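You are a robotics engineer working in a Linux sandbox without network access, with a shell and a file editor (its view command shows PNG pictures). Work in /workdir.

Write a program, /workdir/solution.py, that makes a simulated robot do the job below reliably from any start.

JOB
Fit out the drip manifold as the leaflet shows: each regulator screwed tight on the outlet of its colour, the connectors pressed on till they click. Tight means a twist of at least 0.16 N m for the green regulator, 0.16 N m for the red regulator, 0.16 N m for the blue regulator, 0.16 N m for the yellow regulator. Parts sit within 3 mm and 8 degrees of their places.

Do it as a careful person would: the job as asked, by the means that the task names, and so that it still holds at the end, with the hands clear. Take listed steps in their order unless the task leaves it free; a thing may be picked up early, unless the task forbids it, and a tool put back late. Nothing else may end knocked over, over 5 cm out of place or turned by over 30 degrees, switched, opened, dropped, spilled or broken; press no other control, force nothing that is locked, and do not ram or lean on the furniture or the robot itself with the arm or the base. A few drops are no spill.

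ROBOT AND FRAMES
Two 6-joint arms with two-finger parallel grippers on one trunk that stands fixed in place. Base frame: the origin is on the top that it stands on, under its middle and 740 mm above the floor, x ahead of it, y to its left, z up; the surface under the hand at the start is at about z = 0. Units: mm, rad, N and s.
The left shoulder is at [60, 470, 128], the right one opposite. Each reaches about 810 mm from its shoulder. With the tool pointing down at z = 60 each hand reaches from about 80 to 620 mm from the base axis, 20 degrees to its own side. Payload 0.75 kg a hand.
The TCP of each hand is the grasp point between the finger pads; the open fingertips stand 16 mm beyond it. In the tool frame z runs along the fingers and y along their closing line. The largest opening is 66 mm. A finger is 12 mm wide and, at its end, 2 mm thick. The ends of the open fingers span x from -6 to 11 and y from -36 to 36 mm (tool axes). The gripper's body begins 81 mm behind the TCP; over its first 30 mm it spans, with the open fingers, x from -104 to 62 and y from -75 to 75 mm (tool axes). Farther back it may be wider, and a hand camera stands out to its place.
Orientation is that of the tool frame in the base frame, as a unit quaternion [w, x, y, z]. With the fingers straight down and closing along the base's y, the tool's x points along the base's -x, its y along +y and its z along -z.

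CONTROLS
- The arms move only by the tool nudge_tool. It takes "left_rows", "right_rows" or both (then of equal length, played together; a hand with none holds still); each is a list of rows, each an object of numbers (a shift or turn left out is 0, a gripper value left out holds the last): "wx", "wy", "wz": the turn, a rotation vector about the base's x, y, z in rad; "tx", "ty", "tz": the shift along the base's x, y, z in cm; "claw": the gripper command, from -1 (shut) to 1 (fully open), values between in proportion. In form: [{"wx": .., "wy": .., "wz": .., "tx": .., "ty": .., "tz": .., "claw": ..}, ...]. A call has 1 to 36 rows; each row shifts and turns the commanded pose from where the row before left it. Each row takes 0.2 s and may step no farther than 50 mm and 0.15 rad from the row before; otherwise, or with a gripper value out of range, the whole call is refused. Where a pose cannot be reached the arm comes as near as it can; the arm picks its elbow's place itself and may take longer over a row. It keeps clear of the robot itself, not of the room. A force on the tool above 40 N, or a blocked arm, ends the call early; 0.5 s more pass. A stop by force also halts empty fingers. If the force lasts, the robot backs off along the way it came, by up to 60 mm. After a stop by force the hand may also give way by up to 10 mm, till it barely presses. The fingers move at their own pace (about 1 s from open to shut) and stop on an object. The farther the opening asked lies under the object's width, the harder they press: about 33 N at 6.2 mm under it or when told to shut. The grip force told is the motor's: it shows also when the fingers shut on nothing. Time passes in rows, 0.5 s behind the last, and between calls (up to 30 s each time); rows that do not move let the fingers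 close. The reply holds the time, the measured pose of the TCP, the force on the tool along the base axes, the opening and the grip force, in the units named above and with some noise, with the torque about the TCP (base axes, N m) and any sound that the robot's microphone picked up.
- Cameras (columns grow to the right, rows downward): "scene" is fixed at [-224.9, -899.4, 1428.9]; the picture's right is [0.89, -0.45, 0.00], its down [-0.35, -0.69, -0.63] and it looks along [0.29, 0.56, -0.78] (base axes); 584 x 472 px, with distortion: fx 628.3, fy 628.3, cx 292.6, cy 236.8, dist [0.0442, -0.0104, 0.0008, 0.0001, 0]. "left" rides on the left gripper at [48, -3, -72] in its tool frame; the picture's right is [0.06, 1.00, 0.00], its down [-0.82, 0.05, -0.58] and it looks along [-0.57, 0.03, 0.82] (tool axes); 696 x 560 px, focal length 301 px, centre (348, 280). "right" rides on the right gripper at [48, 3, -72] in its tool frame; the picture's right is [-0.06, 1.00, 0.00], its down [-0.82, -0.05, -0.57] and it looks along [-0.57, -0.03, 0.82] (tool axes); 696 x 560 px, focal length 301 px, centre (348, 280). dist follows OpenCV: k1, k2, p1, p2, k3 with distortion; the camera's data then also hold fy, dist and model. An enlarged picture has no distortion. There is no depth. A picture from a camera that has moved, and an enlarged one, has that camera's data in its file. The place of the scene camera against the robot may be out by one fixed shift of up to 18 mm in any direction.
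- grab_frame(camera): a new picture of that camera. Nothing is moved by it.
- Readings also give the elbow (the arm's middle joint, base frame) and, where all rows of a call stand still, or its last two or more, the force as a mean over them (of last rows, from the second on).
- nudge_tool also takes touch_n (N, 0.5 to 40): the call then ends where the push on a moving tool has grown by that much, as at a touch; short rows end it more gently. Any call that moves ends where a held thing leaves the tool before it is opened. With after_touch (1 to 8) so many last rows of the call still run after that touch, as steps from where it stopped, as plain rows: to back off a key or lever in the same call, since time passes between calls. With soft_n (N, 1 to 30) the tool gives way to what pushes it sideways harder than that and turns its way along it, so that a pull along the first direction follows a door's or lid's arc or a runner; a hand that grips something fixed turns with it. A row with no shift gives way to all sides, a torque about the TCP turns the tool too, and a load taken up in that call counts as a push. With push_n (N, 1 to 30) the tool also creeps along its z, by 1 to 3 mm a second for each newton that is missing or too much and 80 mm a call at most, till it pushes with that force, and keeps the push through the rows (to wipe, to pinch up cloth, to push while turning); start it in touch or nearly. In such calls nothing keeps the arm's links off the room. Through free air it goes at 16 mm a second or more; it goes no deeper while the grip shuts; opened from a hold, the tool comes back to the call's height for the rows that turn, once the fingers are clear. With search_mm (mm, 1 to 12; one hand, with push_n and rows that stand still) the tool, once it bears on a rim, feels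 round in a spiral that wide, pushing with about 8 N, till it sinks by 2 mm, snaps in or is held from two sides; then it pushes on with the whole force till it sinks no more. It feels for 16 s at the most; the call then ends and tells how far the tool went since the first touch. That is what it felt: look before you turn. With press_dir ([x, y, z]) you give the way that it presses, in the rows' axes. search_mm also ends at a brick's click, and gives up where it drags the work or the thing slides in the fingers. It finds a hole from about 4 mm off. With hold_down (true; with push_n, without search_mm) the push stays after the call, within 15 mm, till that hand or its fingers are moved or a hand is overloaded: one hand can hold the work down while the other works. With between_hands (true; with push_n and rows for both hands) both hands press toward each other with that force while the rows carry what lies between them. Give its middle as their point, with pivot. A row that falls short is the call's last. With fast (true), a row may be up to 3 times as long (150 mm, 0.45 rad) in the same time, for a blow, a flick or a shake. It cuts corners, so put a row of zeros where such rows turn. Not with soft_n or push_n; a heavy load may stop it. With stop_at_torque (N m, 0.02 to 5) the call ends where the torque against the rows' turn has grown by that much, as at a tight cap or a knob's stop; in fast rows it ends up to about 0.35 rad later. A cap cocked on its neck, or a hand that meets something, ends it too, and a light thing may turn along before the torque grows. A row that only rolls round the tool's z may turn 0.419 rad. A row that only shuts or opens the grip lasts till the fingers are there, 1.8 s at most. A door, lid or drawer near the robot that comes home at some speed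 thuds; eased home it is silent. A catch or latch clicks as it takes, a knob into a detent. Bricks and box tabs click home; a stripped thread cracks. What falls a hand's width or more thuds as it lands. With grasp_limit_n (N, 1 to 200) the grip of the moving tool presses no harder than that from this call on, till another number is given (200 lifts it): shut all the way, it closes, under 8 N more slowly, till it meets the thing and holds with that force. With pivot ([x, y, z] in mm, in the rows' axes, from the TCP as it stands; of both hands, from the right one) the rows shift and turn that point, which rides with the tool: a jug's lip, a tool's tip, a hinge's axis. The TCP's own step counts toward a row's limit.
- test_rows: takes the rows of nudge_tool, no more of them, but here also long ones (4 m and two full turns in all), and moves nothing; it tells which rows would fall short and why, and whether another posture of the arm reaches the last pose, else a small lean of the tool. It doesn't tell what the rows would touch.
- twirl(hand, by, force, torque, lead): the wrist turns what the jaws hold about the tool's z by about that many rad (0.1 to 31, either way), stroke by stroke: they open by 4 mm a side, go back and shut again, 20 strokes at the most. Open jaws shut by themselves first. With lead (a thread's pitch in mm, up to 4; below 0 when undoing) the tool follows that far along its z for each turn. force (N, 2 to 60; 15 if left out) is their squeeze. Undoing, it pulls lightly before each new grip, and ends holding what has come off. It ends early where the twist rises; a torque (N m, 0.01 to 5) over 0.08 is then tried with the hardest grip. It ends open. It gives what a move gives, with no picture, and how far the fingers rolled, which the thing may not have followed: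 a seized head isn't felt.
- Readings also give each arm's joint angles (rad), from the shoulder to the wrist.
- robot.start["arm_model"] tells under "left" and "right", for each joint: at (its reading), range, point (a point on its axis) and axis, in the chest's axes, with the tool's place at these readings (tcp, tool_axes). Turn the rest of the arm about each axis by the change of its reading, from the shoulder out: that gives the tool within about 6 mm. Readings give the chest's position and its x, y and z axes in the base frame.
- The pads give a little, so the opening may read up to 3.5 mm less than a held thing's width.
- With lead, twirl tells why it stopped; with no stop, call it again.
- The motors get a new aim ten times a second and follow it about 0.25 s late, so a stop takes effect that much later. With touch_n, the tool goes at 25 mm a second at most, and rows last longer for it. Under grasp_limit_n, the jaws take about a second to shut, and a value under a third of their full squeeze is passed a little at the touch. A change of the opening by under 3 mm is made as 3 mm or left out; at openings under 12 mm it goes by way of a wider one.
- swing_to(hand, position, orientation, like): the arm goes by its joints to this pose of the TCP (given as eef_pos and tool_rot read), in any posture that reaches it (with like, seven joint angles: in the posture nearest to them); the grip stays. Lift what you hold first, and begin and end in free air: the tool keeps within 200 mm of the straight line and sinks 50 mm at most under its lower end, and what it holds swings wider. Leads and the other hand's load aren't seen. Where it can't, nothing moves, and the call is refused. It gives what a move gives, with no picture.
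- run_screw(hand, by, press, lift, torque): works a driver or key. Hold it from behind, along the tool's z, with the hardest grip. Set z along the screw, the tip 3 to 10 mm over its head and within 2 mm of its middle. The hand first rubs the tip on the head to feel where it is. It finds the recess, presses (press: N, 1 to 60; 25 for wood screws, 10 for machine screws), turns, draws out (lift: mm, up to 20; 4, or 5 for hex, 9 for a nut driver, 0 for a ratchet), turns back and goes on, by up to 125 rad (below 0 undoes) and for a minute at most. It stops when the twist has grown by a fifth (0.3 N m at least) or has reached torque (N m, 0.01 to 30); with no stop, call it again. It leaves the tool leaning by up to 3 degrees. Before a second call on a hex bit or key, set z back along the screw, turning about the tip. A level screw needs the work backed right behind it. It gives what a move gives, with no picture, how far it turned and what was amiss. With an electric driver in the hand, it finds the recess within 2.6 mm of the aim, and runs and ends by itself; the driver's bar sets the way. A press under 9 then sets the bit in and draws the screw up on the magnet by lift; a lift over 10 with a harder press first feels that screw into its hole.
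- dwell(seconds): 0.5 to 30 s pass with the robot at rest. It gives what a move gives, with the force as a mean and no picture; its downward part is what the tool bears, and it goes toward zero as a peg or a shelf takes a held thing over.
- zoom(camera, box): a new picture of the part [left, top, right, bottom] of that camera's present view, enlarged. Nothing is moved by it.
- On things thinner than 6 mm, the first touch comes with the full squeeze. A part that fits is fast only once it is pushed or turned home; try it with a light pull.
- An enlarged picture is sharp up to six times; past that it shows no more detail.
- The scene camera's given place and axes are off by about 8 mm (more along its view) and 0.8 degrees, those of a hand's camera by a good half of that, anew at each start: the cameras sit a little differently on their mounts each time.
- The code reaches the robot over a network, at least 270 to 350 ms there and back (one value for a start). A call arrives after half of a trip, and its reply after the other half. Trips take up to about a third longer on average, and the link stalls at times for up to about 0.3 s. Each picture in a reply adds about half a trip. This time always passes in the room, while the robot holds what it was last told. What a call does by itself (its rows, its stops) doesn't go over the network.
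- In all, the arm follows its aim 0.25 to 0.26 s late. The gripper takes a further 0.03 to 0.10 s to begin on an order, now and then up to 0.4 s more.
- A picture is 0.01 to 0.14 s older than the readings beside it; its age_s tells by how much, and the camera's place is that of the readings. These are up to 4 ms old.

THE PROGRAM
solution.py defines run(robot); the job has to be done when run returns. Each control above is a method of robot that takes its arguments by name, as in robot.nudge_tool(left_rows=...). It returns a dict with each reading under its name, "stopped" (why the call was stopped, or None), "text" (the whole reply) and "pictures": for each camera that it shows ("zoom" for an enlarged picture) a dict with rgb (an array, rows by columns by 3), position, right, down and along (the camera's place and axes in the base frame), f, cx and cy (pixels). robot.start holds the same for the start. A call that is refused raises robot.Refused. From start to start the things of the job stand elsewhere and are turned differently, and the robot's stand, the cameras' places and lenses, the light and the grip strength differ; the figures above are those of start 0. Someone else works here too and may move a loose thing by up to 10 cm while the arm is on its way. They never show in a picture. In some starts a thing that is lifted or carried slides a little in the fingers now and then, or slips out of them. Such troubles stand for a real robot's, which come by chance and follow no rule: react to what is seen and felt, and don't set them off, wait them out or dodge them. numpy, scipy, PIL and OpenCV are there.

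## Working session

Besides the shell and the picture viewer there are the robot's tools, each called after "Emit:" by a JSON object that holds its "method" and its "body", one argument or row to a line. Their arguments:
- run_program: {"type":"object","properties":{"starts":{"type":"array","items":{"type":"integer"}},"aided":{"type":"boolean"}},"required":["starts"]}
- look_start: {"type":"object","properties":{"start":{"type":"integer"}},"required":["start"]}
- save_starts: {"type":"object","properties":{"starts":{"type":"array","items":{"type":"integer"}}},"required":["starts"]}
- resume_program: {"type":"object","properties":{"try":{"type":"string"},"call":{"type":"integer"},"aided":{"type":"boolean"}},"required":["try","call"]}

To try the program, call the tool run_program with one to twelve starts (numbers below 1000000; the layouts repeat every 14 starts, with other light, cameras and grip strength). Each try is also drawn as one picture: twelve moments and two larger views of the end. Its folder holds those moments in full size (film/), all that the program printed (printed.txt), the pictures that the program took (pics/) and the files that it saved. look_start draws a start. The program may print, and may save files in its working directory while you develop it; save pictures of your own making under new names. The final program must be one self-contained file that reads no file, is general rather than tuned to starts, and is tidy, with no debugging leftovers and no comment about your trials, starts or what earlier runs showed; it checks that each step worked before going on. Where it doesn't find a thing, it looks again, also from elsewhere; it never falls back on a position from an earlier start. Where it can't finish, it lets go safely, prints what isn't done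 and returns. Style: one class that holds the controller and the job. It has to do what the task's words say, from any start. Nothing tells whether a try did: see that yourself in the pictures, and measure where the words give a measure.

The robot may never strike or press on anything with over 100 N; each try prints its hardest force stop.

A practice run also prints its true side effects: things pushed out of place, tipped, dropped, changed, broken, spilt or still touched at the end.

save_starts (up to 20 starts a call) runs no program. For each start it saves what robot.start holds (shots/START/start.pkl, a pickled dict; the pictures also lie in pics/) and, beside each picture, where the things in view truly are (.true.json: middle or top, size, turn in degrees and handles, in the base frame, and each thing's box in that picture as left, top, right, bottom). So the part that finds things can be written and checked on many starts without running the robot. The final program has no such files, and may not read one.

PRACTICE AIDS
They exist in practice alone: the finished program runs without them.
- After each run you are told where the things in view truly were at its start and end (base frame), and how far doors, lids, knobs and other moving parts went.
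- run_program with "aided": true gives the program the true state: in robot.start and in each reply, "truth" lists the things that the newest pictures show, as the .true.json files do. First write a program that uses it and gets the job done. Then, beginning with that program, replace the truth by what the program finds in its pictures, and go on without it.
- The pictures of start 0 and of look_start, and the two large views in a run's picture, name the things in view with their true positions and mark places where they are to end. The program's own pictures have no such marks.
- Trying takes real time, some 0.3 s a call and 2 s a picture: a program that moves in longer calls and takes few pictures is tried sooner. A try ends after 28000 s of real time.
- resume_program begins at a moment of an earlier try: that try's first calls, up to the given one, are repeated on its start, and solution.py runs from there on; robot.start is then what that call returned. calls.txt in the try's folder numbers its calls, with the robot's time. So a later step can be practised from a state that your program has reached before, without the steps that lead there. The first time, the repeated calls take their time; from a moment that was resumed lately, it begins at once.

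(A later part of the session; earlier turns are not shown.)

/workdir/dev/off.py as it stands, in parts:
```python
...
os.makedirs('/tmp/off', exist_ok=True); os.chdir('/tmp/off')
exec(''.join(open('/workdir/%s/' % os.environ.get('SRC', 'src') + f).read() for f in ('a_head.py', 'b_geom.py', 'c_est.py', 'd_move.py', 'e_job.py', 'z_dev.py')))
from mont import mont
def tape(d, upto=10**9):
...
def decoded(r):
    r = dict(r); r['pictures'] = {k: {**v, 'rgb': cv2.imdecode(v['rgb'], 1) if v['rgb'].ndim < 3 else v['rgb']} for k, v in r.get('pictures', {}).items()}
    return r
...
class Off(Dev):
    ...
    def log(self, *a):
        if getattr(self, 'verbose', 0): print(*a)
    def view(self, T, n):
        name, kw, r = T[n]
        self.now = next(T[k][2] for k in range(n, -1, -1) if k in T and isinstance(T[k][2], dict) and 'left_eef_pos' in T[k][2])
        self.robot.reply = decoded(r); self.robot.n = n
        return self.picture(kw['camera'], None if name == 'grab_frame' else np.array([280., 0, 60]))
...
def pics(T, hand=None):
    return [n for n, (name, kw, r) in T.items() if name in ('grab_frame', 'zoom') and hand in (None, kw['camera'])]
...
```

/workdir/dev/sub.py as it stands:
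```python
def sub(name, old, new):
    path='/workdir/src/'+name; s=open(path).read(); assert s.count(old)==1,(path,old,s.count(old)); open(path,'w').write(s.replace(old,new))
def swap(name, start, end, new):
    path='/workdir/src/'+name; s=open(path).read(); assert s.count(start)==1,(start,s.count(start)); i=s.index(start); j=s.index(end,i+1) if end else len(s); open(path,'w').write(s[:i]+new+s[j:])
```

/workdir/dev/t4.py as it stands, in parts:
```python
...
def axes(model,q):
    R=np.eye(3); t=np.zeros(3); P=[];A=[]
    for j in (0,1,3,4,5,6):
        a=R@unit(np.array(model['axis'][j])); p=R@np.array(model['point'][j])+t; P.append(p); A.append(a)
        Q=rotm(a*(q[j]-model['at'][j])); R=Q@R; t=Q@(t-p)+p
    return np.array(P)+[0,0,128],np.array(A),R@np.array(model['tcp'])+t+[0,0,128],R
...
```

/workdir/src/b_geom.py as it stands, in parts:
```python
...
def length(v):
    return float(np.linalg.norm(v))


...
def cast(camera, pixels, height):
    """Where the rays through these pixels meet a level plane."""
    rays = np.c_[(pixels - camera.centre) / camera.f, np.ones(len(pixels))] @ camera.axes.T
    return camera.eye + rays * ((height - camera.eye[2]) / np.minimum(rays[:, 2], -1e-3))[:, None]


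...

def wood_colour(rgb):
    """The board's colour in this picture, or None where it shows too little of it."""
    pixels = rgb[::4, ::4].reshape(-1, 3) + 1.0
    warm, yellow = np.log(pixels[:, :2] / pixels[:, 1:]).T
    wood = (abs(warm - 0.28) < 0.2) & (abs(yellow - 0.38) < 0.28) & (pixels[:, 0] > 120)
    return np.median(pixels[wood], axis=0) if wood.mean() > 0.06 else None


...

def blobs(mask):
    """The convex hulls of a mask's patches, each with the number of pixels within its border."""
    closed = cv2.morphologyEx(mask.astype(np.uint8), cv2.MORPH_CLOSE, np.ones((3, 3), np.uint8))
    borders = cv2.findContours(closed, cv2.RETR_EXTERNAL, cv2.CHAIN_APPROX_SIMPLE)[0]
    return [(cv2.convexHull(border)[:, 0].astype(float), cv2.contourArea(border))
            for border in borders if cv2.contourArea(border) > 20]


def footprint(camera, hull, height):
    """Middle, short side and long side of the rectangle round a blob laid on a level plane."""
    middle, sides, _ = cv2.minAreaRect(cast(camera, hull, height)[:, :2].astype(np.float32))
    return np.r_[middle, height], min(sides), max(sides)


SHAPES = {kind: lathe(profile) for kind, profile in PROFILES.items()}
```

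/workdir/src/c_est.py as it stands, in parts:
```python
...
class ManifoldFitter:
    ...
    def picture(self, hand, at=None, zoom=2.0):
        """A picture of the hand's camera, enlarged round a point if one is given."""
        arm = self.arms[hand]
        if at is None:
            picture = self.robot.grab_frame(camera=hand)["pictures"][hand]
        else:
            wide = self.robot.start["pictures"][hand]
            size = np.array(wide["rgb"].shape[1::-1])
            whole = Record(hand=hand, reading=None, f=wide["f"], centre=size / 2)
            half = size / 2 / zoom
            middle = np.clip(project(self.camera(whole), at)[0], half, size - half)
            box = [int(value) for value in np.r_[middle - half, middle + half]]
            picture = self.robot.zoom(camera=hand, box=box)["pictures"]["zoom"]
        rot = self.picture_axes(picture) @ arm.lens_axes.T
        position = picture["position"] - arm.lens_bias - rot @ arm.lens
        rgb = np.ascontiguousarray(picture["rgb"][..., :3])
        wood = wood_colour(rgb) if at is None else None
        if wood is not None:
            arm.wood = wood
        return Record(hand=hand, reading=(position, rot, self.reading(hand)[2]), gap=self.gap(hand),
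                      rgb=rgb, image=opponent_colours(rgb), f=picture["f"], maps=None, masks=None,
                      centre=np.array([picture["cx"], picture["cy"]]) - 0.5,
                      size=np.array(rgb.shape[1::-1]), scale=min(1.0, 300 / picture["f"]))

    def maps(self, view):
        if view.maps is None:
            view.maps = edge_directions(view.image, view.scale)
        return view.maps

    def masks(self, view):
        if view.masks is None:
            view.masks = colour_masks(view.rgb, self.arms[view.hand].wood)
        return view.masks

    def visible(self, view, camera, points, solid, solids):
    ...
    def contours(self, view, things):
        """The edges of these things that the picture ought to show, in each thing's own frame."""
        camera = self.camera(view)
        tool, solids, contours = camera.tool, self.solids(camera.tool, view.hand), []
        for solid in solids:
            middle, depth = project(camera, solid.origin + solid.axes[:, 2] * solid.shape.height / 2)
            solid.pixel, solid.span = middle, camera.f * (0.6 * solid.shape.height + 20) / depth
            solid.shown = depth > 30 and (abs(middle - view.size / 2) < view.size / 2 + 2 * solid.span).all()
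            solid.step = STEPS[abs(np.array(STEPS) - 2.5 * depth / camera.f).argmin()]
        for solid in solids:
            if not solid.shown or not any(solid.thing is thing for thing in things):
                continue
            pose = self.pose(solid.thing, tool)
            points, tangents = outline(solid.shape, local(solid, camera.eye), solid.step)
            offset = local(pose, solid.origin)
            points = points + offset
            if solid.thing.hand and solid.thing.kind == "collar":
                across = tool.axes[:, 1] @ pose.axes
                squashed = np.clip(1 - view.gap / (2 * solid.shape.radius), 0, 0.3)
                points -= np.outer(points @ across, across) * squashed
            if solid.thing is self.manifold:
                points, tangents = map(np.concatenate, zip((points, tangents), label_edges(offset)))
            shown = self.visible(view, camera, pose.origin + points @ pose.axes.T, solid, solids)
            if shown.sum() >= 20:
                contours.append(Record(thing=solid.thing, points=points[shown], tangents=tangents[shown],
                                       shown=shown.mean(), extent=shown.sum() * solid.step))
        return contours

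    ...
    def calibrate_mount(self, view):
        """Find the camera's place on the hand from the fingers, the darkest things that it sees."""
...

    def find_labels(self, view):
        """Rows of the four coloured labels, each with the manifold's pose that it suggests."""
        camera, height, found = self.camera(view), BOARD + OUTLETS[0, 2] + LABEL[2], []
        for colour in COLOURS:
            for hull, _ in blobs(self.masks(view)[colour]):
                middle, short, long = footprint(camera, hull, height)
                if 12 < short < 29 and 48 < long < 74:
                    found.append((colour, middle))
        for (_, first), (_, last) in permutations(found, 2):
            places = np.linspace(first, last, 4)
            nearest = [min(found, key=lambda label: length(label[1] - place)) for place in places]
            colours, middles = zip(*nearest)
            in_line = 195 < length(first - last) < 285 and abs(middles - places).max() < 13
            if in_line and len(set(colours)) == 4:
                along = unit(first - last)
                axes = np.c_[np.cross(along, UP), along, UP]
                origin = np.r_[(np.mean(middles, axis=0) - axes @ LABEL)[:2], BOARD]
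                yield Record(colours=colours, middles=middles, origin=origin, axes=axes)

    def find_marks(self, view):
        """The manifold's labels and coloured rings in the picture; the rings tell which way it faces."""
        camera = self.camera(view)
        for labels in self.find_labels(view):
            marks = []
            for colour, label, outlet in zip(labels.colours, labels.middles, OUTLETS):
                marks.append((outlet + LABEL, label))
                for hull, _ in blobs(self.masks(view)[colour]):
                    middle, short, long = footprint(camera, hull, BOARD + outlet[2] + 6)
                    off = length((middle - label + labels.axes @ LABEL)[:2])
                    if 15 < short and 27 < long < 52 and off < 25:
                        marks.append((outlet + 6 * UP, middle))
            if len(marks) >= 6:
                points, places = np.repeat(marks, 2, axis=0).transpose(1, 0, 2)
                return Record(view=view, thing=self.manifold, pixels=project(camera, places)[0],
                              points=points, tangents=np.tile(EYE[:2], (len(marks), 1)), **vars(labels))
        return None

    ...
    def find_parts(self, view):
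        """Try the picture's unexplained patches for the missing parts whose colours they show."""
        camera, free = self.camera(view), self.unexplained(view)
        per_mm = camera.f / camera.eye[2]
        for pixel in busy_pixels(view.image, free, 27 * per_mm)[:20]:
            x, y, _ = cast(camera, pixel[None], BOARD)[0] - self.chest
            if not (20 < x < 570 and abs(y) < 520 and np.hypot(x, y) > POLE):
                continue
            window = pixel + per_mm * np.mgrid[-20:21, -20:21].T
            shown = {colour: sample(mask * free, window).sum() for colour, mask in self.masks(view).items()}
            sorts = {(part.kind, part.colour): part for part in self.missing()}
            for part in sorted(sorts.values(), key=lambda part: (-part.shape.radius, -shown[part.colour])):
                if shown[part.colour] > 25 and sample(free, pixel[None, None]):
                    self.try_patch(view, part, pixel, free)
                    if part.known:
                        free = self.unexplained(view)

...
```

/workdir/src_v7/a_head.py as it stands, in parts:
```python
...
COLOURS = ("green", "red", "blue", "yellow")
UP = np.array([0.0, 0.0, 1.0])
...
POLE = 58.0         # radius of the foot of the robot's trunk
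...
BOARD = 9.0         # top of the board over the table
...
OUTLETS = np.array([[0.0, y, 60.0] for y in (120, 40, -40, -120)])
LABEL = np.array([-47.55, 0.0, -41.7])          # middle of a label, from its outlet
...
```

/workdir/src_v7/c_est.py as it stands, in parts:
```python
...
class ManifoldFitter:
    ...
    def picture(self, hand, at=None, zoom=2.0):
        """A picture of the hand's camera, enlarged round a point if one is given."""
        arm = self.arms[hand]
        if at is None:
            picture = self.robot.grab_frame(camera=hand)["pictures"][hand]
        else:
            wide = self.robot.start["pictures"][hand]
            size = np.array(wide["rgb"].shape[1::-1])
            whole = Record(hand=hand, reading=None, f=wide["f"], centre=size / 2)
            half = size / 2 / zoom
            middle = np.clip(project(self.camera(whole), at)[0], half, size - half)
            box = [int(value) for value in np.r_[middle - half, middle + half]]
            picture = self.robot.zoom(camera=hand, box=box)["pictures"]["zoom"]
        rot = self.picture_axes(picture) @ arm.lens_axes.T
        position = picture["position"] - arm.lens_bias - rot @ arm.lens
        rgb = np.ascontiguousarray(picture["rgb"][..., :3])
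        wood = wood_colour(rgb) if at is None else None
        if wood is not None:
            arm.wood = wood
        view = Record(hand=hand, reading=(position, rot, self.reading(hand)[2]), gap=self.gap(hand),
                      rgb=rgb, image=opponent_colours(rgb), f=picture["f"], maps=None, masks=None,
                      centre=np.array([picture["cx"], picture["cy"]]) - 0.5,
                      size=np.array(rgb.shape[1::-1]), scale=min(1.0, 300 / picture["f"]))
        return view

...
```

```bash
cd /workdir; rm -rf src_v7; cp -r src src_v7; cat > /tmp/e.py <<'E'
from sub import sub, swap
swap('b_geom.py', 'def wood_colour(', 'def blobs(', '''def wood_colour(colours, last):
    """The board's colour, the warmest that is common among these; the last one if it is hardly there."""
    warm, yellow = np.log((colours[:, :2] + 1) / (colours[:, 1:] + 1)).T
    wood = (warm > np.log(last[0] / last[1]) - 0.12) & (abs(yellow - 0.42) < 0.2) & (colours[:, 0] > 120)
    if wood.sum() < 0.06 * len(colours) + 20:
        return last
    return np.median(colours[wood & (warm > np.percentile(warm[wood], 70) - 0.08)], axis=0)


def colour_masks(rgb, wood, strictness=1.0):
    """Where the picture shows each of the colours that matter, judged against the board's."""
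    logs = np.log((cv2.GaussianBlur(rgb, (0, 0), 0.8) + np.float32(8)) / (wood + 8).astype(np.float32))
    light = logs.mean(2)
    warm, yellow = (logs[..., :2] - logs[..., 1:]).transpose(2, 0, 1) / strictness
    standing_out = cv2.morphologyEx(logs[..., 2], cv2.MORPH_TOPHAT, np.ones((61, 61), np.uint8))
    return {"red": (warm > 0.3) & (yellow < 0.25),
            "green": (warm < -0.42) & (yellow > -0.05),
            "blue": (yellow < -0.55) & (warm < -0.2),
            "yellow": (yellow > 0.4) & (abs(warm) < 0.2),
            "white": (logs[..., 2] > 0.3) & (yellow < -0.16) & (standing_out > 0.3),
            "dark": (light < -0.6) & (yellow < -0.14) & (yellow > -0.55) & (warm < 0.03),
            "wood": (warm > -0.12) & (warm < 0.15) & (abs(yellow) < 0.2)}


''')
sub('c_est.py', '''        wood = wood_colour(rgb) if at is None else None
        if wood is not None:
            arm.wood = wood
        return Record(hand''', '''        view = Record(hand''')
sub('c_est.py', '''scale=min(1.0, 300 / picture["f"]))
''', '''scale=min(1.0, 300 / picture["f"]))
        if at is None:
            pixels = np.mgrid[:view.size[0]:4, :view.size[1]:4].reshape(2, -1).T
            columns, rows = pixels[self.is_in_reach(cast(self.camera(view), pixels, BOARD))].T
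            arm.wood = wood_colour(rgb[rows, columns].astype(float), arm.wood)
        return view

    def is_in_reach(self, places):
        """Which places lie on the part of the table that the hands work on."""
        x, y, _ = (places - self.chest).T
        return (x > 20) & (x < 570) & (abs(y) < 520) & (np.hypot(x, y) > POLE)
''')
sub('c_est.py', '''            x, y, _ = cast(camera, pixel[None], BOARD)[0] - self.chest
            if not (20 < x < 570 and abs(y) < 520 and np.hypot(x, y) > POLE):
                continue
''', '''            if not self.is_in_reach(cast(camera, pixel[None], BOARD)[0]):
                continue
''')
swap('c_est.py', '    def find_labels(self', '        for (_, first)', '''    def find_patches(self, view, height, short, long):
        """The colours and middles of level patches with sides in these ranges, in harsh light or dull."""
        camera, found = self.camera(view), []
        for strictness in (1.0, 1.5, 0.75):
            masks = colour_masks(view.rgb, self.arms[view.hand].wood, strictness)
            for colour in COLOURS:
                for hull in blobs(masks[colour]):
                    middle, sides = footprint(camera, hull, height)
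                    fits = short[0] < min(sides) < short[1] and long[0] < max(sides) < long[1]
                    if fits and not any(other == colour and length(place - middle) < 15 for other, place in found):
                        found.append((colour, middle))
        return found

    def find_labels(self, view):
        """Rows of the four coloured labels, each with the manifold's pose that it suggests."""
        found = self.find_patches(view, BOARD + OUTLETS[0, 2] + LABEL[2], (12, 29), (48, 74))
''')
swap('c_est.py', '''        camera = self.camera(view)
        for labels in self.find_labels(view):''', '''            if len(marks) >= 6''', '''        camera, rings = self.camera(view), self.find_patches(view, BOARD + OUTLETS[0, 2] + 6, (15, 52), (27, 52))
        for labels in self.find_labels(view):
            marks = []
            for colour, label, outlet in zip(labels.colours, labels.middles, OUTLETS):
                marks.append((outlet + LABEL, label))
                marks += [(outlet + 6 * UP, middle) for ring, middle in rings
                          if ring == colour and length((middle - label + labels.axes @ LABEL)[:2]) < 25]
''')
swap('b_geom.py', 'def blobs(', 'SHAPES =', '''def blobs(mask):
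    """The convex hulls of a mask's patches."""
    closed = cv2.morphologyEx(mask.astype(np.uint8), cv2.MORPH_CLOSE, np.ones((3, 3), np.uint8))
    borders = cv2.findContours(closed, cv2.RETR_EXTERNAL, cv2.CHAIN_APPROX_SIMPLE)[0]
    return [cv2.convexHull(border)[:, 0].astype(float) for border in borders if cv2.contourArea(border) > 20]


def footprint(camera, hull, height):
    """The middle and the sides of the rectangle round a blob laid on a level plane."""
    middle, sides, _ = cv2.minAreaRect(cast(camera, hull, height)[:, :2].astype(np.float32))
    return np.r_[middle, height], sides


''')
E
PYTHONPATH=dev python3 /tmp/e.py; cat dev/t18.py; cat > dev/t26.py <<'E'
"""Manifold sightings under synthetic casts."""
exec(open('/workdir/dev/off.py').read())
import glob, collections
casts = dict(none=(1, 1, 1), warm=(1.1, 1, 0.9), cool=(0.9, 1, 1.12), bright=(1.2, 1.2, 1.2), dim=(0.7, 0.7, 0.7), green=(0.94, 1.06, 0.94), pink=(1.06, 0.94, 1.06), hot=(1.3, 1.15, 1.0))
tot = collections.Counter(); runs = sorted(glob.glob('/workdir/runs/023_*') + glob.glob('/workdir/runs/016_*') + glob.glob('/workdir/runs/015_*'))
for run in runs:
    T = tape(run, 30); line = []
    for name, gain in casts.items():
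        f = Off(decoded(T[0][2])); res = {}
        for n in pics(T):
            if T[n][0] != 'grab_frame': break
            h = T[n][1]['camera']
            if len(res.setdefault(h, [])) >= 3: continue
            r = decoded(T[n][2]); p = r['pictures'][h]; p['rgb'] = np.clip(p['rgb'] * np.array(gain), 0, 255).astype(np.uint8)
            T2 = dict(T); T2[n] = (T[n][0], T[n][1], r); v = f.view(T2, n)
            if not res[h]: f.calibrate_mount(v)
            m = f.find_marks(v); res[h].append(0 if not m else 1 if m.colours == ('green', 'red', 'blue', 'yellow') and m.axes[0, 0] > 0.9 else -100)
        line.append('%s %s' % (name, ''.join(str(sum(x)) for x in res.values())))
        tot[name] += sum(sum(x) for x in res.values()); tot[name + ' none'] += sum(sum(x) == 0 for x in res.values())
    if 'V' in os.environ or run.endswith('49'): print(run[-11:], ' | '.join(line))
print(len(runs), dict(tot))
E
(SRC=src_v7 python3 dev/t26.py > /tmp/old.txt &) ; python3 dev/t26.py; sleep 5; cat /tmp/old.txt
```

```text
exec(open('/workdir/dev/off.py').read())
import glob
for run in sys.argv[1:]:
    T=tape(run,75); f=Off(decoded(T[0][2])); f.verbose=int(os.environ.get('V',0))
    frames=iter([n for n in pics(T) if T[n][0]=='grab_frame']); cur={}
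    def look(hand,*vp):
        n=next(frames); cur['z']=[]
        for k in range(n+1,10**4):
            if k not in T or T[k][0]!='zoom': break
            cur['z'].append(f.view(T,k))
        cur['v']=f.view(T,n); assert cur['v'].hand==hand; return cur['v']
    real=f.picture
    def picture(hand,at=None,zoom=2.0):
        if zoom!=3.0: return real(hand,at,zoom)
        best=[z for z in cur['z'] if (abs(project(f.camera(z),at)[0]-z.size/2)<z.size/2-70).all()]
        return min(best,key=lambda z:length(project(f.camera(z),at)[0]-z.size/2)) if best else cur['v']
    f.picture=picture; f.go_and_look=look; t=time.process_time(); f.survey()
    M=f.pose(f.manifold); print(run,'cpu %.0f'%(time.process_time()-t))
    for p in f.parts:
        P = f.pose(p); o = (P.origin - M.origin) @ M.axes + [280, 0, 9]
        r = {'strainer': 245, 'regulator': 320, 'collar': -240, 'connector': -305}[p.kind]
        if not p.known or P.axes[2, 2] < 0.995 or abs(o[1] - r) > 6 or abs((o[0] - 195) % 70 - 35) > 6 or abs(o[2] - 9) > 2.5:
            print('   ODD', p.kind, p.colour, p.known, o, P.axes[:, 2])
023_start49 none 2 | warm 2 | cool 2 | bright 0 | dim 2 | green 2 | pink 2 | hot 2
24 {'none': 94, 'none none': 0, 'warm': 83, 'warm none': 4, 'cool': 75, 'cool none': 9, 'bright': 64, 'bright none': 11, 'dim': 93, 'dim none': 0, 'green': 82, 'green none': 5, 'pink': 92, 'pink none': 0, 'hot': 41, 'hot none': 20}
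023_start49 none 0 | warm 0 | cool 2 | bright 0 | dim 1 | green 2 | pink 0 | hot 0
24 {'none': 89, 'none none': 1, 'warm': 66, 'warm none': 10, 'cool': 90, 'cool none': 1, 'bright': 74, 'bright none': 7, 'dim': 91, 'dim none': 0, 'green': 89, 'green none': 1, 'pink': 89, 'pink none': 1, 'hot': 39, 'hot none': 21}
```

```bash
cd /workdir; ls; ls src src_v7 dev; diff -u src_v7/c_est.py src/c_est.py; diff -u src_v7/e_job.py src/e_job.py; diff -q src_v7 src
```

```text
__pycache__
dev
pics
runs
shots
solution.py
src
src_v1
src_v2
src_v3
src_v4
src_v5
src_v6
src_v7
start0
dev:
__pycache__
ba.log
ba.py
ba2.py
build.sh
data2.pkl
dims.pkl
fing.py
fing2.py
holds.py
kin.py
kin2.py
lg.sh
mm.py
models.py
mont.py
mounts.pkl
off.py
ov.py
sub.py
t1.py
t10.py
t11.py
t12.py
t13.py
t14.py
t15.py
t16.py
t17.py
t18.py
t19.py
t2.py
t20.py
t21.py
t22.py
t23.py
t24.py
t25.py
t26.py
t3.py
t4.py
t5.py
t6.py
t7.py
t8.py
t9.py
tape.py
util.py
vis.py

src:
a_head.py
b_geom.py
c_est.py
d_move.py
e_job.py
exp.py
final.py
full.py
res.py
survey.py
z_dev.py

src_v7:
a_head.py
b_geom.py
c_est.py
d_move.py
e_job.py
exp.py
final.py
full.py
res.py
survey.py
z_dev.py
--- src_v7/c_est.py	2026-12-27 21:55:52.185495807 +0000
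+++ src/c_est.py	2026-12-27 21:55:52.205353610 +0000
@@ -190,13 +190,20 @@
         rot = self.picture_axes(picture) @ arm.lens_axes.T
         position = picture["position"] - arm.lens_bias - rot @ arm.lens
         rgb = np.ascontiguousarray(picture["rgb"][..., :3])
-        wood = wood_colour(rgb) if at is None else None
-        if wood is not None:
-            arm.wood = wood
-        return Record(hand=hand, reading=(position, rot, self.reading(hand)[2]), gap=self.gap(hand),
+        view = Record(hand=hand, reading=(position, rot, self.reading(hand)[2]), gap=self.gap(hand),
                       rgb=rgb, image=opponent_colours(rgb), f=picture["f"], maps=None, masks=None,
                       centre=np.array([picture["cx"], picture["cy"]]) - 0.5,
                       size=np.array(rgb.shape[1::-1]), scale=min(1.0, 300 / picture["f"]))
+        if at is None:
+            pixels = np.mgrid[:view.size[0]:4, :view.size[1]:4].reshape(2, -1).T
+            columns, rows = pixels[self.is_in_reach(cast(self.camera(view), pixels, BOARD))].T
+            arm.wood = wood_colour(rgb[rows, columns].astype(float), arm.wood)
+        return view
+
+    def is_in_reach(self, places):
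+        """Which places lie on the part of the table that the hands work on."""
+        x, y, _ = (places - self.chest).T
+        return (x > 20) & (x < 570) & (abs(y) < 520) & (np.hypot(x, y) > POLE)
 
     def maps(self, view):
         if view.maps is None:
@@ -410,14 +417,22 @@
         self.state, self.cov = (self.state, cov) if found else (prior, self.cov)
         return found
 
+    def find_patches(self, view, height, short, long):
+        """The colours and middles of level patches with sides in these ranges, in harsh light or dull."""
+        camera, found = self.camera(view), []
+        for strictness in (1.0, 1.5, 0.75):
+            masks = colour_masks(view.rgb, self.arms[view.hand].wood, strictness)
+            for colour in COLOURS:
+                for hull in blobs(masks[colour]):
+                    middle, sides = footprint(camera, hull, height)
+                    fits = short[0] < min(sides) < short[1] and long[0] < max(sides) < long[1]
+                    if fits and not any(other == colour and length(place - middle) < 15 for other, place in found):
+                        found.append((colour, middle))
+        return found
+
     def find_labels(self, view):
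         """Rows of the four coloured labels, each with the manifold's pose that it suggests."""
-        camera, height, found = self.camera(view), BOARD + OUTLETS[0, 2] + LABEL[2], []
-        for colour in COLOURS:
-            for hull, _ in blobs(self.masks(view)[colour]):
-                middle, short, long = footprint(camera, hull, height)
-                if 12 < short < 29 and 48 < long < 74:
-                    found.append((colour, middle))
+        found = self.find_patches(view, BOARD + OUTLETS[0, 2] + LABEL[2], (12, 29), (48, 74))
         for (_, first), (_, last) in permutations(found, 2):
             places = np.linspace(first, last, 4)
             nearest = [min(found, key=lambda label: length(label[1] - place)) for place in places]
@@ -431,16 +446,13 @@
 
     def find_marks(self, view):
         """The manifold's labels and coloured rings in the picture; the rings tell which way it faces."""
-        camera = self.camera(view)
+        camera, rings = self.camera(view), self.find_patches(view, BOARD + OUTLETS[0, 2] + 6, (15, 52), (27, 52))
         for labels in self.find_labels(view):
             marks = []
             for colour, label, outlet in zip(labels.colours, labels.middles, OUTLETS):
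                 marks.append((outlet + LABEL, label))
-                for hull, _ in blobs(self.masks(view)[colour]):
-                    middle, short, long = footprint(camera, hull, BOARD + outlet[2] + 6)
-                    off = length((middle - label + labels.axes @ LABEL)[:2])
-                    if 15 < short and 27 < long < 52 and off < 25:
-                        marks.append((outlet + 6 * UP, middle))
+                marks += [(outlet + 6 * UP, middle) for ring, middle in rings
+                          if ring == colour and length((middle - label + labels.axes @ LABEL)[:2]) < 25]
             if len(marks) >= 6:
                 points, places = np.repeat(marks, 2, axis=0).transpose(1, 0, 2)
                 return Record(view=view, thing=self.manifold, pixels=project(camera, places)[0],
@@ -554,8 +566,7 @@
         camera, free = self.camera(view), self.unexplained(view)
         per_mm = camera.f / camera.eye[2]
         for pixel in busy_pixels(view.image, free, 27 * per_mm)[:20]:
-            x, y, _ = cast(camera, pixel[None], BOARD)[0] - self.chest
-            if not (20 < x < 570 and abs(y) < 520 and np.hypot(x, y) > POLE):
+            if not self.is_in_reach(cast(camera, pixel[None], BOARD)[0]):
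                 continue
             window = pixel + per_mm * np.mgrid[-20:21, -20:21].T
             shown = {colour: sample(mask * free, window).sum() for colour, mask in self.masks(view).items()}
Files src_v7/b_geom.py and src/b_geom.py differ
Files src_v7/c_est.py and src/c_est.py differ
```

```bash
cd /workdir; cat dev/t26.py; cat dev/t18.py; cat dev/off.py; cat dev/build.sh
```

```text
"""Manifold sightings under synthetic casts."""
exec(open('/workdir/dev/off.py').read())
import glob, collections
casts = dict(none=(1, 1, 1), warm=(1.1, 1, 0.9), cool=(0.9, 1, 1.12), bright=(1.2, 1.2, 1.2), dim=(0.7, 0.7, 0.7), green=(0.94, 1.06, 0.94), pink=(1.06, 0.94, 1.06), hot=(1.3, 1.15, 1.0))
tot = collections.Counter(); runs = sorted(glob.glob('/workdir/runs/023_*') + glob.glob('/workdir/runs/016_*') + glob.glob('/workdir/runs/015_*'))
for run in runs:
    T = tape(run, 30); line = []
    for name, gain in casts.items():
        f = Off(decoded(T[0][2])); res = {}
        for n in pics(T):
            if T[n][0] != 'grab_frame': break
            h = T[n][1]['camera']
            if len(res.setdefault(h, [])) >= 3: continue
            r = decoded(T[n][2]); p = r['pictures'][h]; p['rgb'] = np.clip(p['rgb'] * np.array(gain), 0, 255).astype(np.uint8)
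            T2 = dict(T); T2[n] = (T[n][0], T[n][1], r); v = f.view(T2, n)
            if not res[h]: f.calibrate_mount(v)
            m = f.find_marks(v); res[h].append(0 if not m else 1 if m.colours == ('green', 'red', 'blue', 'yellow') and m.axes[0, 0] > 0.9 else -100)
        line.append('%s %s' % (name, ''.join(str(sum(x)) for x in res.values())))
        tot[name] += sum(sum(x) for x in res.values()); tot[name + ' none'] += sum(sum(x) == 0 for x in res.values())
    if 'V' in os.environ or run.endswith('49'): print(run[-11:], ' | '.join(line))
print(len(runs), dict(tot))
exec(open('/workdir/dev/off.py').read())
import glob
for run in sys.argv[1:]:
    T=tape(run,75); f=Off(decoded(T[0][2])); f.verbose=int(os.environ.get('V',0))
    frames=iter([n for n in pics(T) if T[n][0]=='grab_frame']); cur={}
    def look(hand,*vp):
        n=next(frames); cur['z']=[]
        for k in range(n+1,10**4):
            if k not in T or T[k][0]!='zoom': break
            cur['z'].append(f.view(T,k))
        cur['v']=f.view(T,n); assert cur['v'].hand==hand; return cur['v']
    real=f.picture
    def picture(hand,at=None,zoom=2.0):
        if zoom!=3.0: return real(hand,at,zoom)
        best=[z for z in cur['z'] if (abs(project(f.camera(z),at)[0]-z.size/2)<z.size/2-70).all()]
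        return min(best,key=lambda z:length(project(f.camera(z),at)[0]-z.size/2)) if best else cur['v']
    f.picture=picture; f.go_and_look=look; t=time.process_time(); f.survey()
    M=f.pose(f.manifold); print(run,'cpu %.0f'%(time.process_time()-t))
    for p in f.parts:
        P = f.pose(p); o = (P.origin - M.origin) @ M.axes + [280, 0, 9]
        r = {'strainer': 245, 'regulator': 320, 'collar': -240, 'connector': -305}[p.kind]
        if not p.known or P.axes[2, 2] < 0.995 or abs(o[1] - r) > 6 or abs((o[0] - 195) % 70 - 35) > 6 or abs(o[2] - 9) > 2.5:
            print('   ODD', p.kind, p.colour, p.known, o, P.axes[:, 2])
"""Offline access: load the controller's code and replay pictures from a tape."""
import pickle, os, sys
sys.path.insert(0, '/workdir/dev')
os.makedirs('/tmp/off', exist_ok=True); os.chdir('/tmp/off')
exec(''.join(open('/workdir/%s/' % os.environ.get('SRC', 'src') + f).read() for f in ('a_head.py', 'b_geom.py', 'c_est.py', 'd_move.py', 'e_job.py', 'z_dev.py')))
from mont import mont
def tape(d, upto=10**9):
    d = d if d.startswith('/') else '/workdir/runs/' + d
    n = int(open(d + '/first.txt').read()) if os.path.exists(d + '/first.txt') else 0
    f = open(d + '/tape.pkl', 'rb'); out = {}
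    while n <= upto:
        try: out[n] = pickle.load(f)
        except EOFError: break
        n += 1
    return out
def decoded(r):
    r = dict(r); r['pictures'] = {k: {**v, 'rgb': cv2.imdecode(v['rgb'], 1) if v['rgb'].ndim < 3 else v['rgb']} for k, v in r.get('pictures', {}).items()}
    return r
class Fake:
    def __init__(self, start): self.start = start; self.n = 0; self.reply = None
    def grab_frame(self, **k): return self.reply
    zoom = grab_frame
class Off(Dev):
    OVERLAY = False
    def __init__(self, start): ManifoldFitter.__init__(self, Fake(start))
    def log(self, *a):
        if getattr(self, 'verbose', 0): print(*a)
    def view(self, T, n):
        name, kw, r = T[n]
        self.now = next(T[k][2] for k in range(n, -1, -1) if k in T and isinstance(T[k][2], dict) and 'left_eef_pos' in T[k][2])
        self.robot.reply = decoded(r); self.robot.n = n
        return self.picture(kw['camera'], None if name == 'grab_frame' else np.array([280., 0, 60]))
    def draw(self, view, contours, im=None):
        cam = self.camera(view); im = view.rgb.copy() if im is None else im
        for c in contours:
            for u in self.edge_term(cam, c).pixels:
                cv2.circle(im, tuple(np.round(u * 16).astype(int)), 10, (0, 255, 255) if getattr(c, 'match', 1) > GOOD_MATCH else (255, 0, 255), -1, cv2.LINE_AA, 4)
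        return im
def load(run, name):
    import glob
    path = glob.glob('/workdir/runs/%s/%s.ck' % (run, name))[0]
    f = Off.__new__(Off); n, d = pickle.load(open(path, 'rb'))[:2]; vars(f).update(d)
    f.robot = Fake(pickle.load(open(os.path.dirname(path) + '/start.pk', 'rb'))); f.robot.n = n
    for p in f.parts: p.shape = SHAPES[p.kind]
    return f
def pics(T, hand=None):
    return [n for n, (name, kw, r) in T.items() if name in ('grab_frame', 'zoom') and hand in (None, kw['camera'])]
def before(run, n):
    import glob
    names = [os.path.basename(g)[:-3] for g in glob.glob('/workdir/runs/%s/*.ck' % run)]
    name = max((x for x in names if int(x.split('_')[-1]) <= n), key=lambda x: int(x.split('_')[-1]))
    f = load(run, name)
    if run.startswith('011'):
        for p in f.parts:
            if p.outlet is not None:
                i, p.outlet = p.outlet, None; P = f.pose(p); p.outlet = i; f.put(p, P.origin, P.axes, [.6, .6, .7, .015, .015, .001])
    return f
_load = load
def load(run, name):
    f = _load(run, name)
    for p in f.parts + [f.manifold]:
        for k, v in dict(shown=0.0, searches=0, clicked=False, finds=[], picks=0).items(): vars(p).setdefault(k, v)
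    for h, a in f.arms.items():
        vars(a).setdefault('told', f.reading(h)[1]); vars(a).setdefault('tries', 0); vars(a).setdefault('pushes', [0.0])
    return f
_load2 = load
def load(run, name):
    f = _load2(run, name); vars(f).setdefault('manifold_lost', False); f.outlet_colours = tuple(f.outlet_colours)
    return f
#!/bin/bash
cd /workdir/src
if [ "$1" = final.py ]; then dev=""; else dev=z_dev.py; fi
{ cat a_head.py; printf '\n\n'; cat b_geom.py; printf '\n'; cat c_est.py d_move.py e_job.py $dev ${1:-exp.py}; } | cat -s | python3 -c '
import re, sys
s = sys.stdin.read()
s = re.sub(r"\n\n(def |class |SHAPES =)", r"\n\n\n\1", s)
sys.stdout.write(s)' > /workdir/solution.py
python3 -m py_compile /workdir/solution.py && wc -l /workdir/solution.py
```

```bash
cd /workdir; diff -u src_v7/b_geom.py src/b_geom.py; cat src/a_head.py
```

```text
--- src_v7/b_geom.py	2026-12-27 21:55:52.185447832 +0000
+++ src/b_geom.py	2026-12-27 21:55:52.205457250 +0000
@@ -275,18 +275,20 @@
     return np.array([steps[column], steps[row]], float), score.max()
 
 
-def wood_colour(rgb):
-    """The board's colour in this picture, or None where it shows too little of it."""
-    pixels = rgb[::4, ::4].reshape(-1, 3) + 1.0
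-    warm, yellow = np.log(pixels[:, :2] / pixels[:, 1:]).T
-    wood = (abs(warm - 0.28) < 0.2) & (abs(yellow - 0.38) < 0.28) & (pixels[:, 0] > 120)
-    return np.median(pixels[wood], axis=0) if wood.mean() > 0.06 else None
+def wood_colour(colours, last):
+    """The board's colour, the warmest that is common among these; the last one if it is hardly there."""
+    warm, yellow = np.log((colours[:, :2] + 1) / (colours[:, 1:] + 1)).T
+    wood = (warm > np.log(last[0] / last[1]) - 0.12) & (abs(yellow - 0.42) < 0.2) & (colours[:, 0] > 120)
+    if wood.sum() < 0.06 * len(colours) + 20:
+        return last
+    return np.median(colours[wood & (warm > np.percentile(warm[wood], 70) - 0.08)], axis=0)
 
 
-def colour_masks(rgb, wood):
+def colour_masks(rgb, wood, strictness=1.0):
     """Where the picture shows each of the colours that matter, judged against the board's."""
     logs = np.log((cv2.GaussianBlur(rgb, (0, 0), 0.8) + np.float32(8)) / (wood + 8).astype(np.float32))
-    light, warm, yellow = logs.mean(2), logs[..., 0] - logs[..., 1], logs[..., 1] - logs[..., 2]
+    light = logs.mean(2)
+    warm, yellow = (logs[..., :2] - logs[..., 1:]).transpose(2, 0, 1) / strictness
     standing_out = cv2.morphologyEx(logs[..., 2], cv2.MORPH_TOPHAT, np.ones((61, 61), np.uint8))
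     return {"red": (warm > 0.3) & (yellow < 0.25),
             "green": (warm < -0.42) & (yellow > -0.05),
@@ -298,17 +300,16 @@
 
 
 def blobs(mask):
-    """The convex hulls of a mask's patches, each with the number of pixels within its border."""
+    """The convex hulls of a mask's patches."""
     closed = cv2.morphologyEx(mask.astype(np.uint8), cv2.MORPH_CLOSE, np.ones((3, 3), np.uint8))
     borders = cv2.findContours(closed, cv2.RETR_EXTERNAL, cv2.CHAIN_APPROX_SIMPLE)[0]
-    return [(cv2.convexHull(border)[:, 0].astype(float), cv2.contourArea(border))
-            for border in borders if cv2.contourArea(border) > 20]
+    return [cv2.convexHull(border)[:, 0].astype(float) for border in borders if cv2.contourArea(border) > 20]
 
 
 def footprint(camera, hull, height):
-    """Middle, short side and long side of the rectangle round a blob laid on a level plane."""
+    """The middle and the sides of the rectangle round a blob laid on a level plane."""
     middle, sides, _ = cv2.minAreaRect(cast(camera, hull, height)[:, :2].astype(np.float32))
-    return np.r_[middle, height], min(sides), max(sides)
+    return np.r_[middle, height], sides
 
 
 SHAPES = {kind: lathe(profile) for kind, profile in PROFILES.items()}
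"""Fit out the drip manifold: strainers, collars, regulators, then hose connectors.

The arms' readings are some millimetres and degrees off, so one Kalman filter holds the errors of
both arms, the cameras' mounts and the poses of all things.  Each picture corrects it by fitting
the things' outlines to the edges that it shows.  Lengths are in mm, angles in rad.
"""
from contextlib import suppress
from itertools import permutations, product
from types import SimpleNamespace as Record

import cv2
import numpy as np
from scipy.spatial.transform import Rotation

HANDS = {"left": 1, "right": -1}
OTHER = {"left": "right", "right": "left"}
JOINTS = [0, 1, 3, 4, 5, 6]
COLOURS = ("green", "red", "blue", "yellow")
UP = np.array([0.0, 0.0, 1.0])
EYE = np.eye(3)
POINTING_DOWN = np.diag([-1.0, 1.0, -1.0])
TIP = 16.0          # from the TCP to the fingertips
WRIST = 200.0       # from the TCP back to the wrist's centre
STRETCH = 590.0     # from the shoulder to the wrist's centre, at the most
POLE = 58.0         # radius of the foot of the robot's trunk
ARM_FOOT = 85.0     # and of the plates that its arms stand on
BOARD = 9.0         # top of the board over the table
BEYOND = 295.0      # how far past the manifold the leaflet may stand
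TOUCH = 8.0         # N beyond the joints' friction that count as a touch
LEAN = 0.63         # of the tool that takes a lying part
PITCH = 1.8         # of the outlets' threads
STROKE = 2.2        # the wrist's roll to either side while it screws
SNUG = 0.1          # N m at which a light grip stops turning a regulator
TIGHT = 0.25        # N m that the regulator then has to resist
CHANCE_MATCH = 0.3  # share of an outline that may lie on edges by chance
GOOD_MATCH = 0.42   # that must do so for it to be trusted
FOUND_MATCH = 0.5   # for a thing to count as found anew
SURE_MATCH = 0.6    # for it to be believed in an unlikely place
CLEAR_MATCH = 0.8   # and for no other pose to be worth trying

# An arm's unknowns, with their spreads: joint offsets, sag of shoulder and elbow, shift of the
# stand, what is left over at the tool (it fades as the arm moves on), and the camera's mount.
OFFSETS, SAG, STAND, SLACK, MOUNT = (slice(0, 6), slice(6, 8), slice(8, 11), slice(11, 17),
                                     slice(17, 23))
ARM_SPREAD = np.r_[0.03, 0.015, 0.015, [0.06] * 3, [0.015] * 2, [8.0] * 3,
                   [0.5] * 3, [0.003] * 3, [5.0] * 3, [0.008] * 3]

# Profiles of the round things, from the foot up.  A row: radius, height, fillet, how its circle
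# shows (1 as a silhouette, 2 as a change of colour too), and how the wall above it shows (1 always,
# 2 from the side only).
PROFILES = {
    "strainer": [(0, 0, 0, 0, 0), (6.6, 0, 0, 1, 0), (8.0, 1.3, 0, 1, 1), (8.0, 5.2, 0, 2, 0),
                 (7.3, 5.3, 0, 0, 2), (7.3, 26.7, 0, 0, 0), (8.0, 26.8, 0, 2, 1),
                 (8.0, 30.7, 0, 1, 0), (6.6, 32, 0, 1, 0), (0, 32, 0, 0, 0)],
    "collar": [(10, 0, 0, 0, 0), (12.4, 0, 1, 1, 1), (12.4, 11.6, 1.2, 1, 0),
               (8.7, 12.4, 1.2, 1, 0), (8.7, 0, 1, 1, 0), (10, 0, 0, 0, 0)],
    "regulator": [(0, 0.25, 0, 0, 0), (17.6, 0.25, 0.5, 1, 1), (18.25, 22.25, 0.5, 1, 0),
                  (17.1, 22.35, 0, 0, 1), (16.85, 45.5, 1, 1, 0), (15.2, 46.5, 0, 2, 0),
                  (15.5, 49.6, 1, 1, 0), (7.8, 49.6, 0, 0, 1), (7.6, 61.9, 0, 0, 0),
                  (8.3, 62.0, 0, 2, 0), (8.2, 65.1, 0, 2, 0), (7.65, 65.2, 0, 0, 1),
                  (7.75, 66.7, 0, 1, 0), (6.0, 68.5, 0, 1, 0), (0, 68.5, 0, 0, 0)],
    "connector": [(0, 0.1, 0, 0, 0), (14.2, 0.1, 0.3, 1, 1), (14.7, 17.4, 0, 1, 0),
                  (12.95, 20.6, 0, 2, 1), (13.3, 32.6, 0, 1, 0), (6.25, 35, 0, 0, 1),
                  (6.6, 51, 0, 1, 1), (5.2, 56.6, 0, 1, 0), (0, 56.6, 0, 0, 0)],
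    "outlet": [(0, -0.3, 0, 0, 0), (17.15, -0.3, 1.5, 1, 1), (17.15, 7.65, 1.5, 1, 0),
               (12.9, 6.85, 0, 2, 1), (12.85, 21, 1.5, 1, 0), (9.25, 23.2, 1.5, 1, 0),
               (9, 1, 0, 0, 0), (0, 1, 0, 0, 0)],
}

RIBBED = ("regulator", "connector")     # their outlines aren't quite round
REVERSIBLE = ("strainer", "collar")     # their two ends are alike
STEPS = (1.0, 1.5, 2.2, 3.2)            # at which an outline may be sampled

# The manifold's frame lies on the board under its middle; y runs along the pipe.
OUTLETS = np.array([[0.0, y, 60.0] for y in (120, 40, -40, -120)])
LABEL = np.array([-47.55, 0.0, -41.7])          # middle of a label, from its outlet
LABEL_FRAMES = ((9.6, 30.1), (4.7, 25.2))       # half sizes of its coloured and its white field
PIPE_HEIGHT, PIPE_RADIUS = 37.0, 24.0
PLATE = ((-60, -180, 0), (45, 180, 18))         # opposite corners of the manifold's foot plate
PIPE = ((-20, -176, 20), (20, 176, 56))         # and of a box that its pipe fills
CLAMPS = [((-40, y - 8, 18), (40, y + 8, 24)) for y in (80, -80)]

# A finger as half-spaces n . (x, y outward from the pad, z) <= limit, and its three clearest edges.
FINGER_NORMALS = np.array([[0, 0, 1], [0, 0, -1], [0, -1, -0.1], [0, 1, 0.46], [1, 0, 0.19],
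                           [-1, 0, 0.37]])
FINGER_LIMITS = np.array([16.0, 81.0, -1.6, 9.1, 11.8, 7.3])
FINGER_EDGES = (((8.75, 0, 16), (-1.4, -0.11, 15.8), 10),
                ((-1.4, -0.11, 15.8), (-18.26, 4.61, -30), 30),
                ((13.71, 14, -11.24), (8.34, 1.68, 16.23), 20))
FINGER_CORNERS = np.array([(10, -1, 17), (-3, -1, 17), (10, 3, 17), (-26, 4, -45), (19, 4, -40),
                           (19, 30, -40), (22, 60, -50)])

# Points on the gripper's body, on its camera and on the wrist, in the tool's frame.
GRIPPER_BODY = np.array([(x, y, -81) for x in (-25, 10, 45) for y in range(-75, 76, 25)]
                        + [(x, y, z) for x in (-104, -65, 62) for y in (-30, 0, 30) for z in (-81, -111)]
                        + [(x, y, z) for x, z in ((65, -60), (30, -84)) for y in (-22, 22)]
                        + [(x, y, z) for x in (-40, 40) for y in (-40, 40) for z in (-160, -240)], float)
YAWS = np.radians(np.arange(-180, 180, 15))

# Per kind of part, in the leaflet's order: the colour that gives it away; the grip (fingertips over
# the foot, offset along the tool's x, width, squeeze); a second hold for when it lies hemmed in
# (distance from the foot, width, turn of the fingers); and over the outlet's origin, the top of what
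# it goes onto, then its foot once it has entered, when it has been put on and when it is home, and
# the leeway there.
KINDS = {
    "strainer": Record(colour="white", tips=24.0, offset=3.0, width=16, squeeze=10, hold=(16, 32, np.pi / 2),
                       mouth=22.0, entered=12.0, rest=2.0, seat=0.6, leeway=4.5),
    "collar": Record(colour="red", tips=4.0, offset=3.0, width=25, squeeze=3, hold=(6, 12, np.pi / 2),
                     mouth=33.5, entered=28.0, rest=22.7, seat=22.4, leeway=3.5),
    "regulator": Record(colour=None, tips=31.0, offset=0.0, width=34, squeeze=25, hold=(62, 16, 0),
                        mouth=35.0, entered=25.0, rest=15.0, seat=9.5, leeway=3.0),
    "connector": Record(colour="dark", tips=26.0, offset=2.0, width=26, squeeze=200, hold=(47, 13, 0),
                        mouth=78.0, entered=77.0, rest=62.0, seat=59.5, leeway=5.0),
}

# Viewpoints of the left hand (x, y, z, yaw), for a look at the manifold and at the hand's own side.
MANIFOLD_VIEWS = [(235, 130, 280, 0), (215, 190, 230, -0.45), (215, 50, 210, 0.25),
                  (170, 150, 300, 0), (330, 130, 280, 0), (300, 200, 280, -1.2), (420, 170, 240, 0)]
TABLE_VIEWS = [(250, 250, 230, 0), (350, 290, 220, 0.3)]
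SEARCH_SPOTS = [(x, y) for x in (140, 260, 330, 410) for y in (110, -110, 330, -330)]
```

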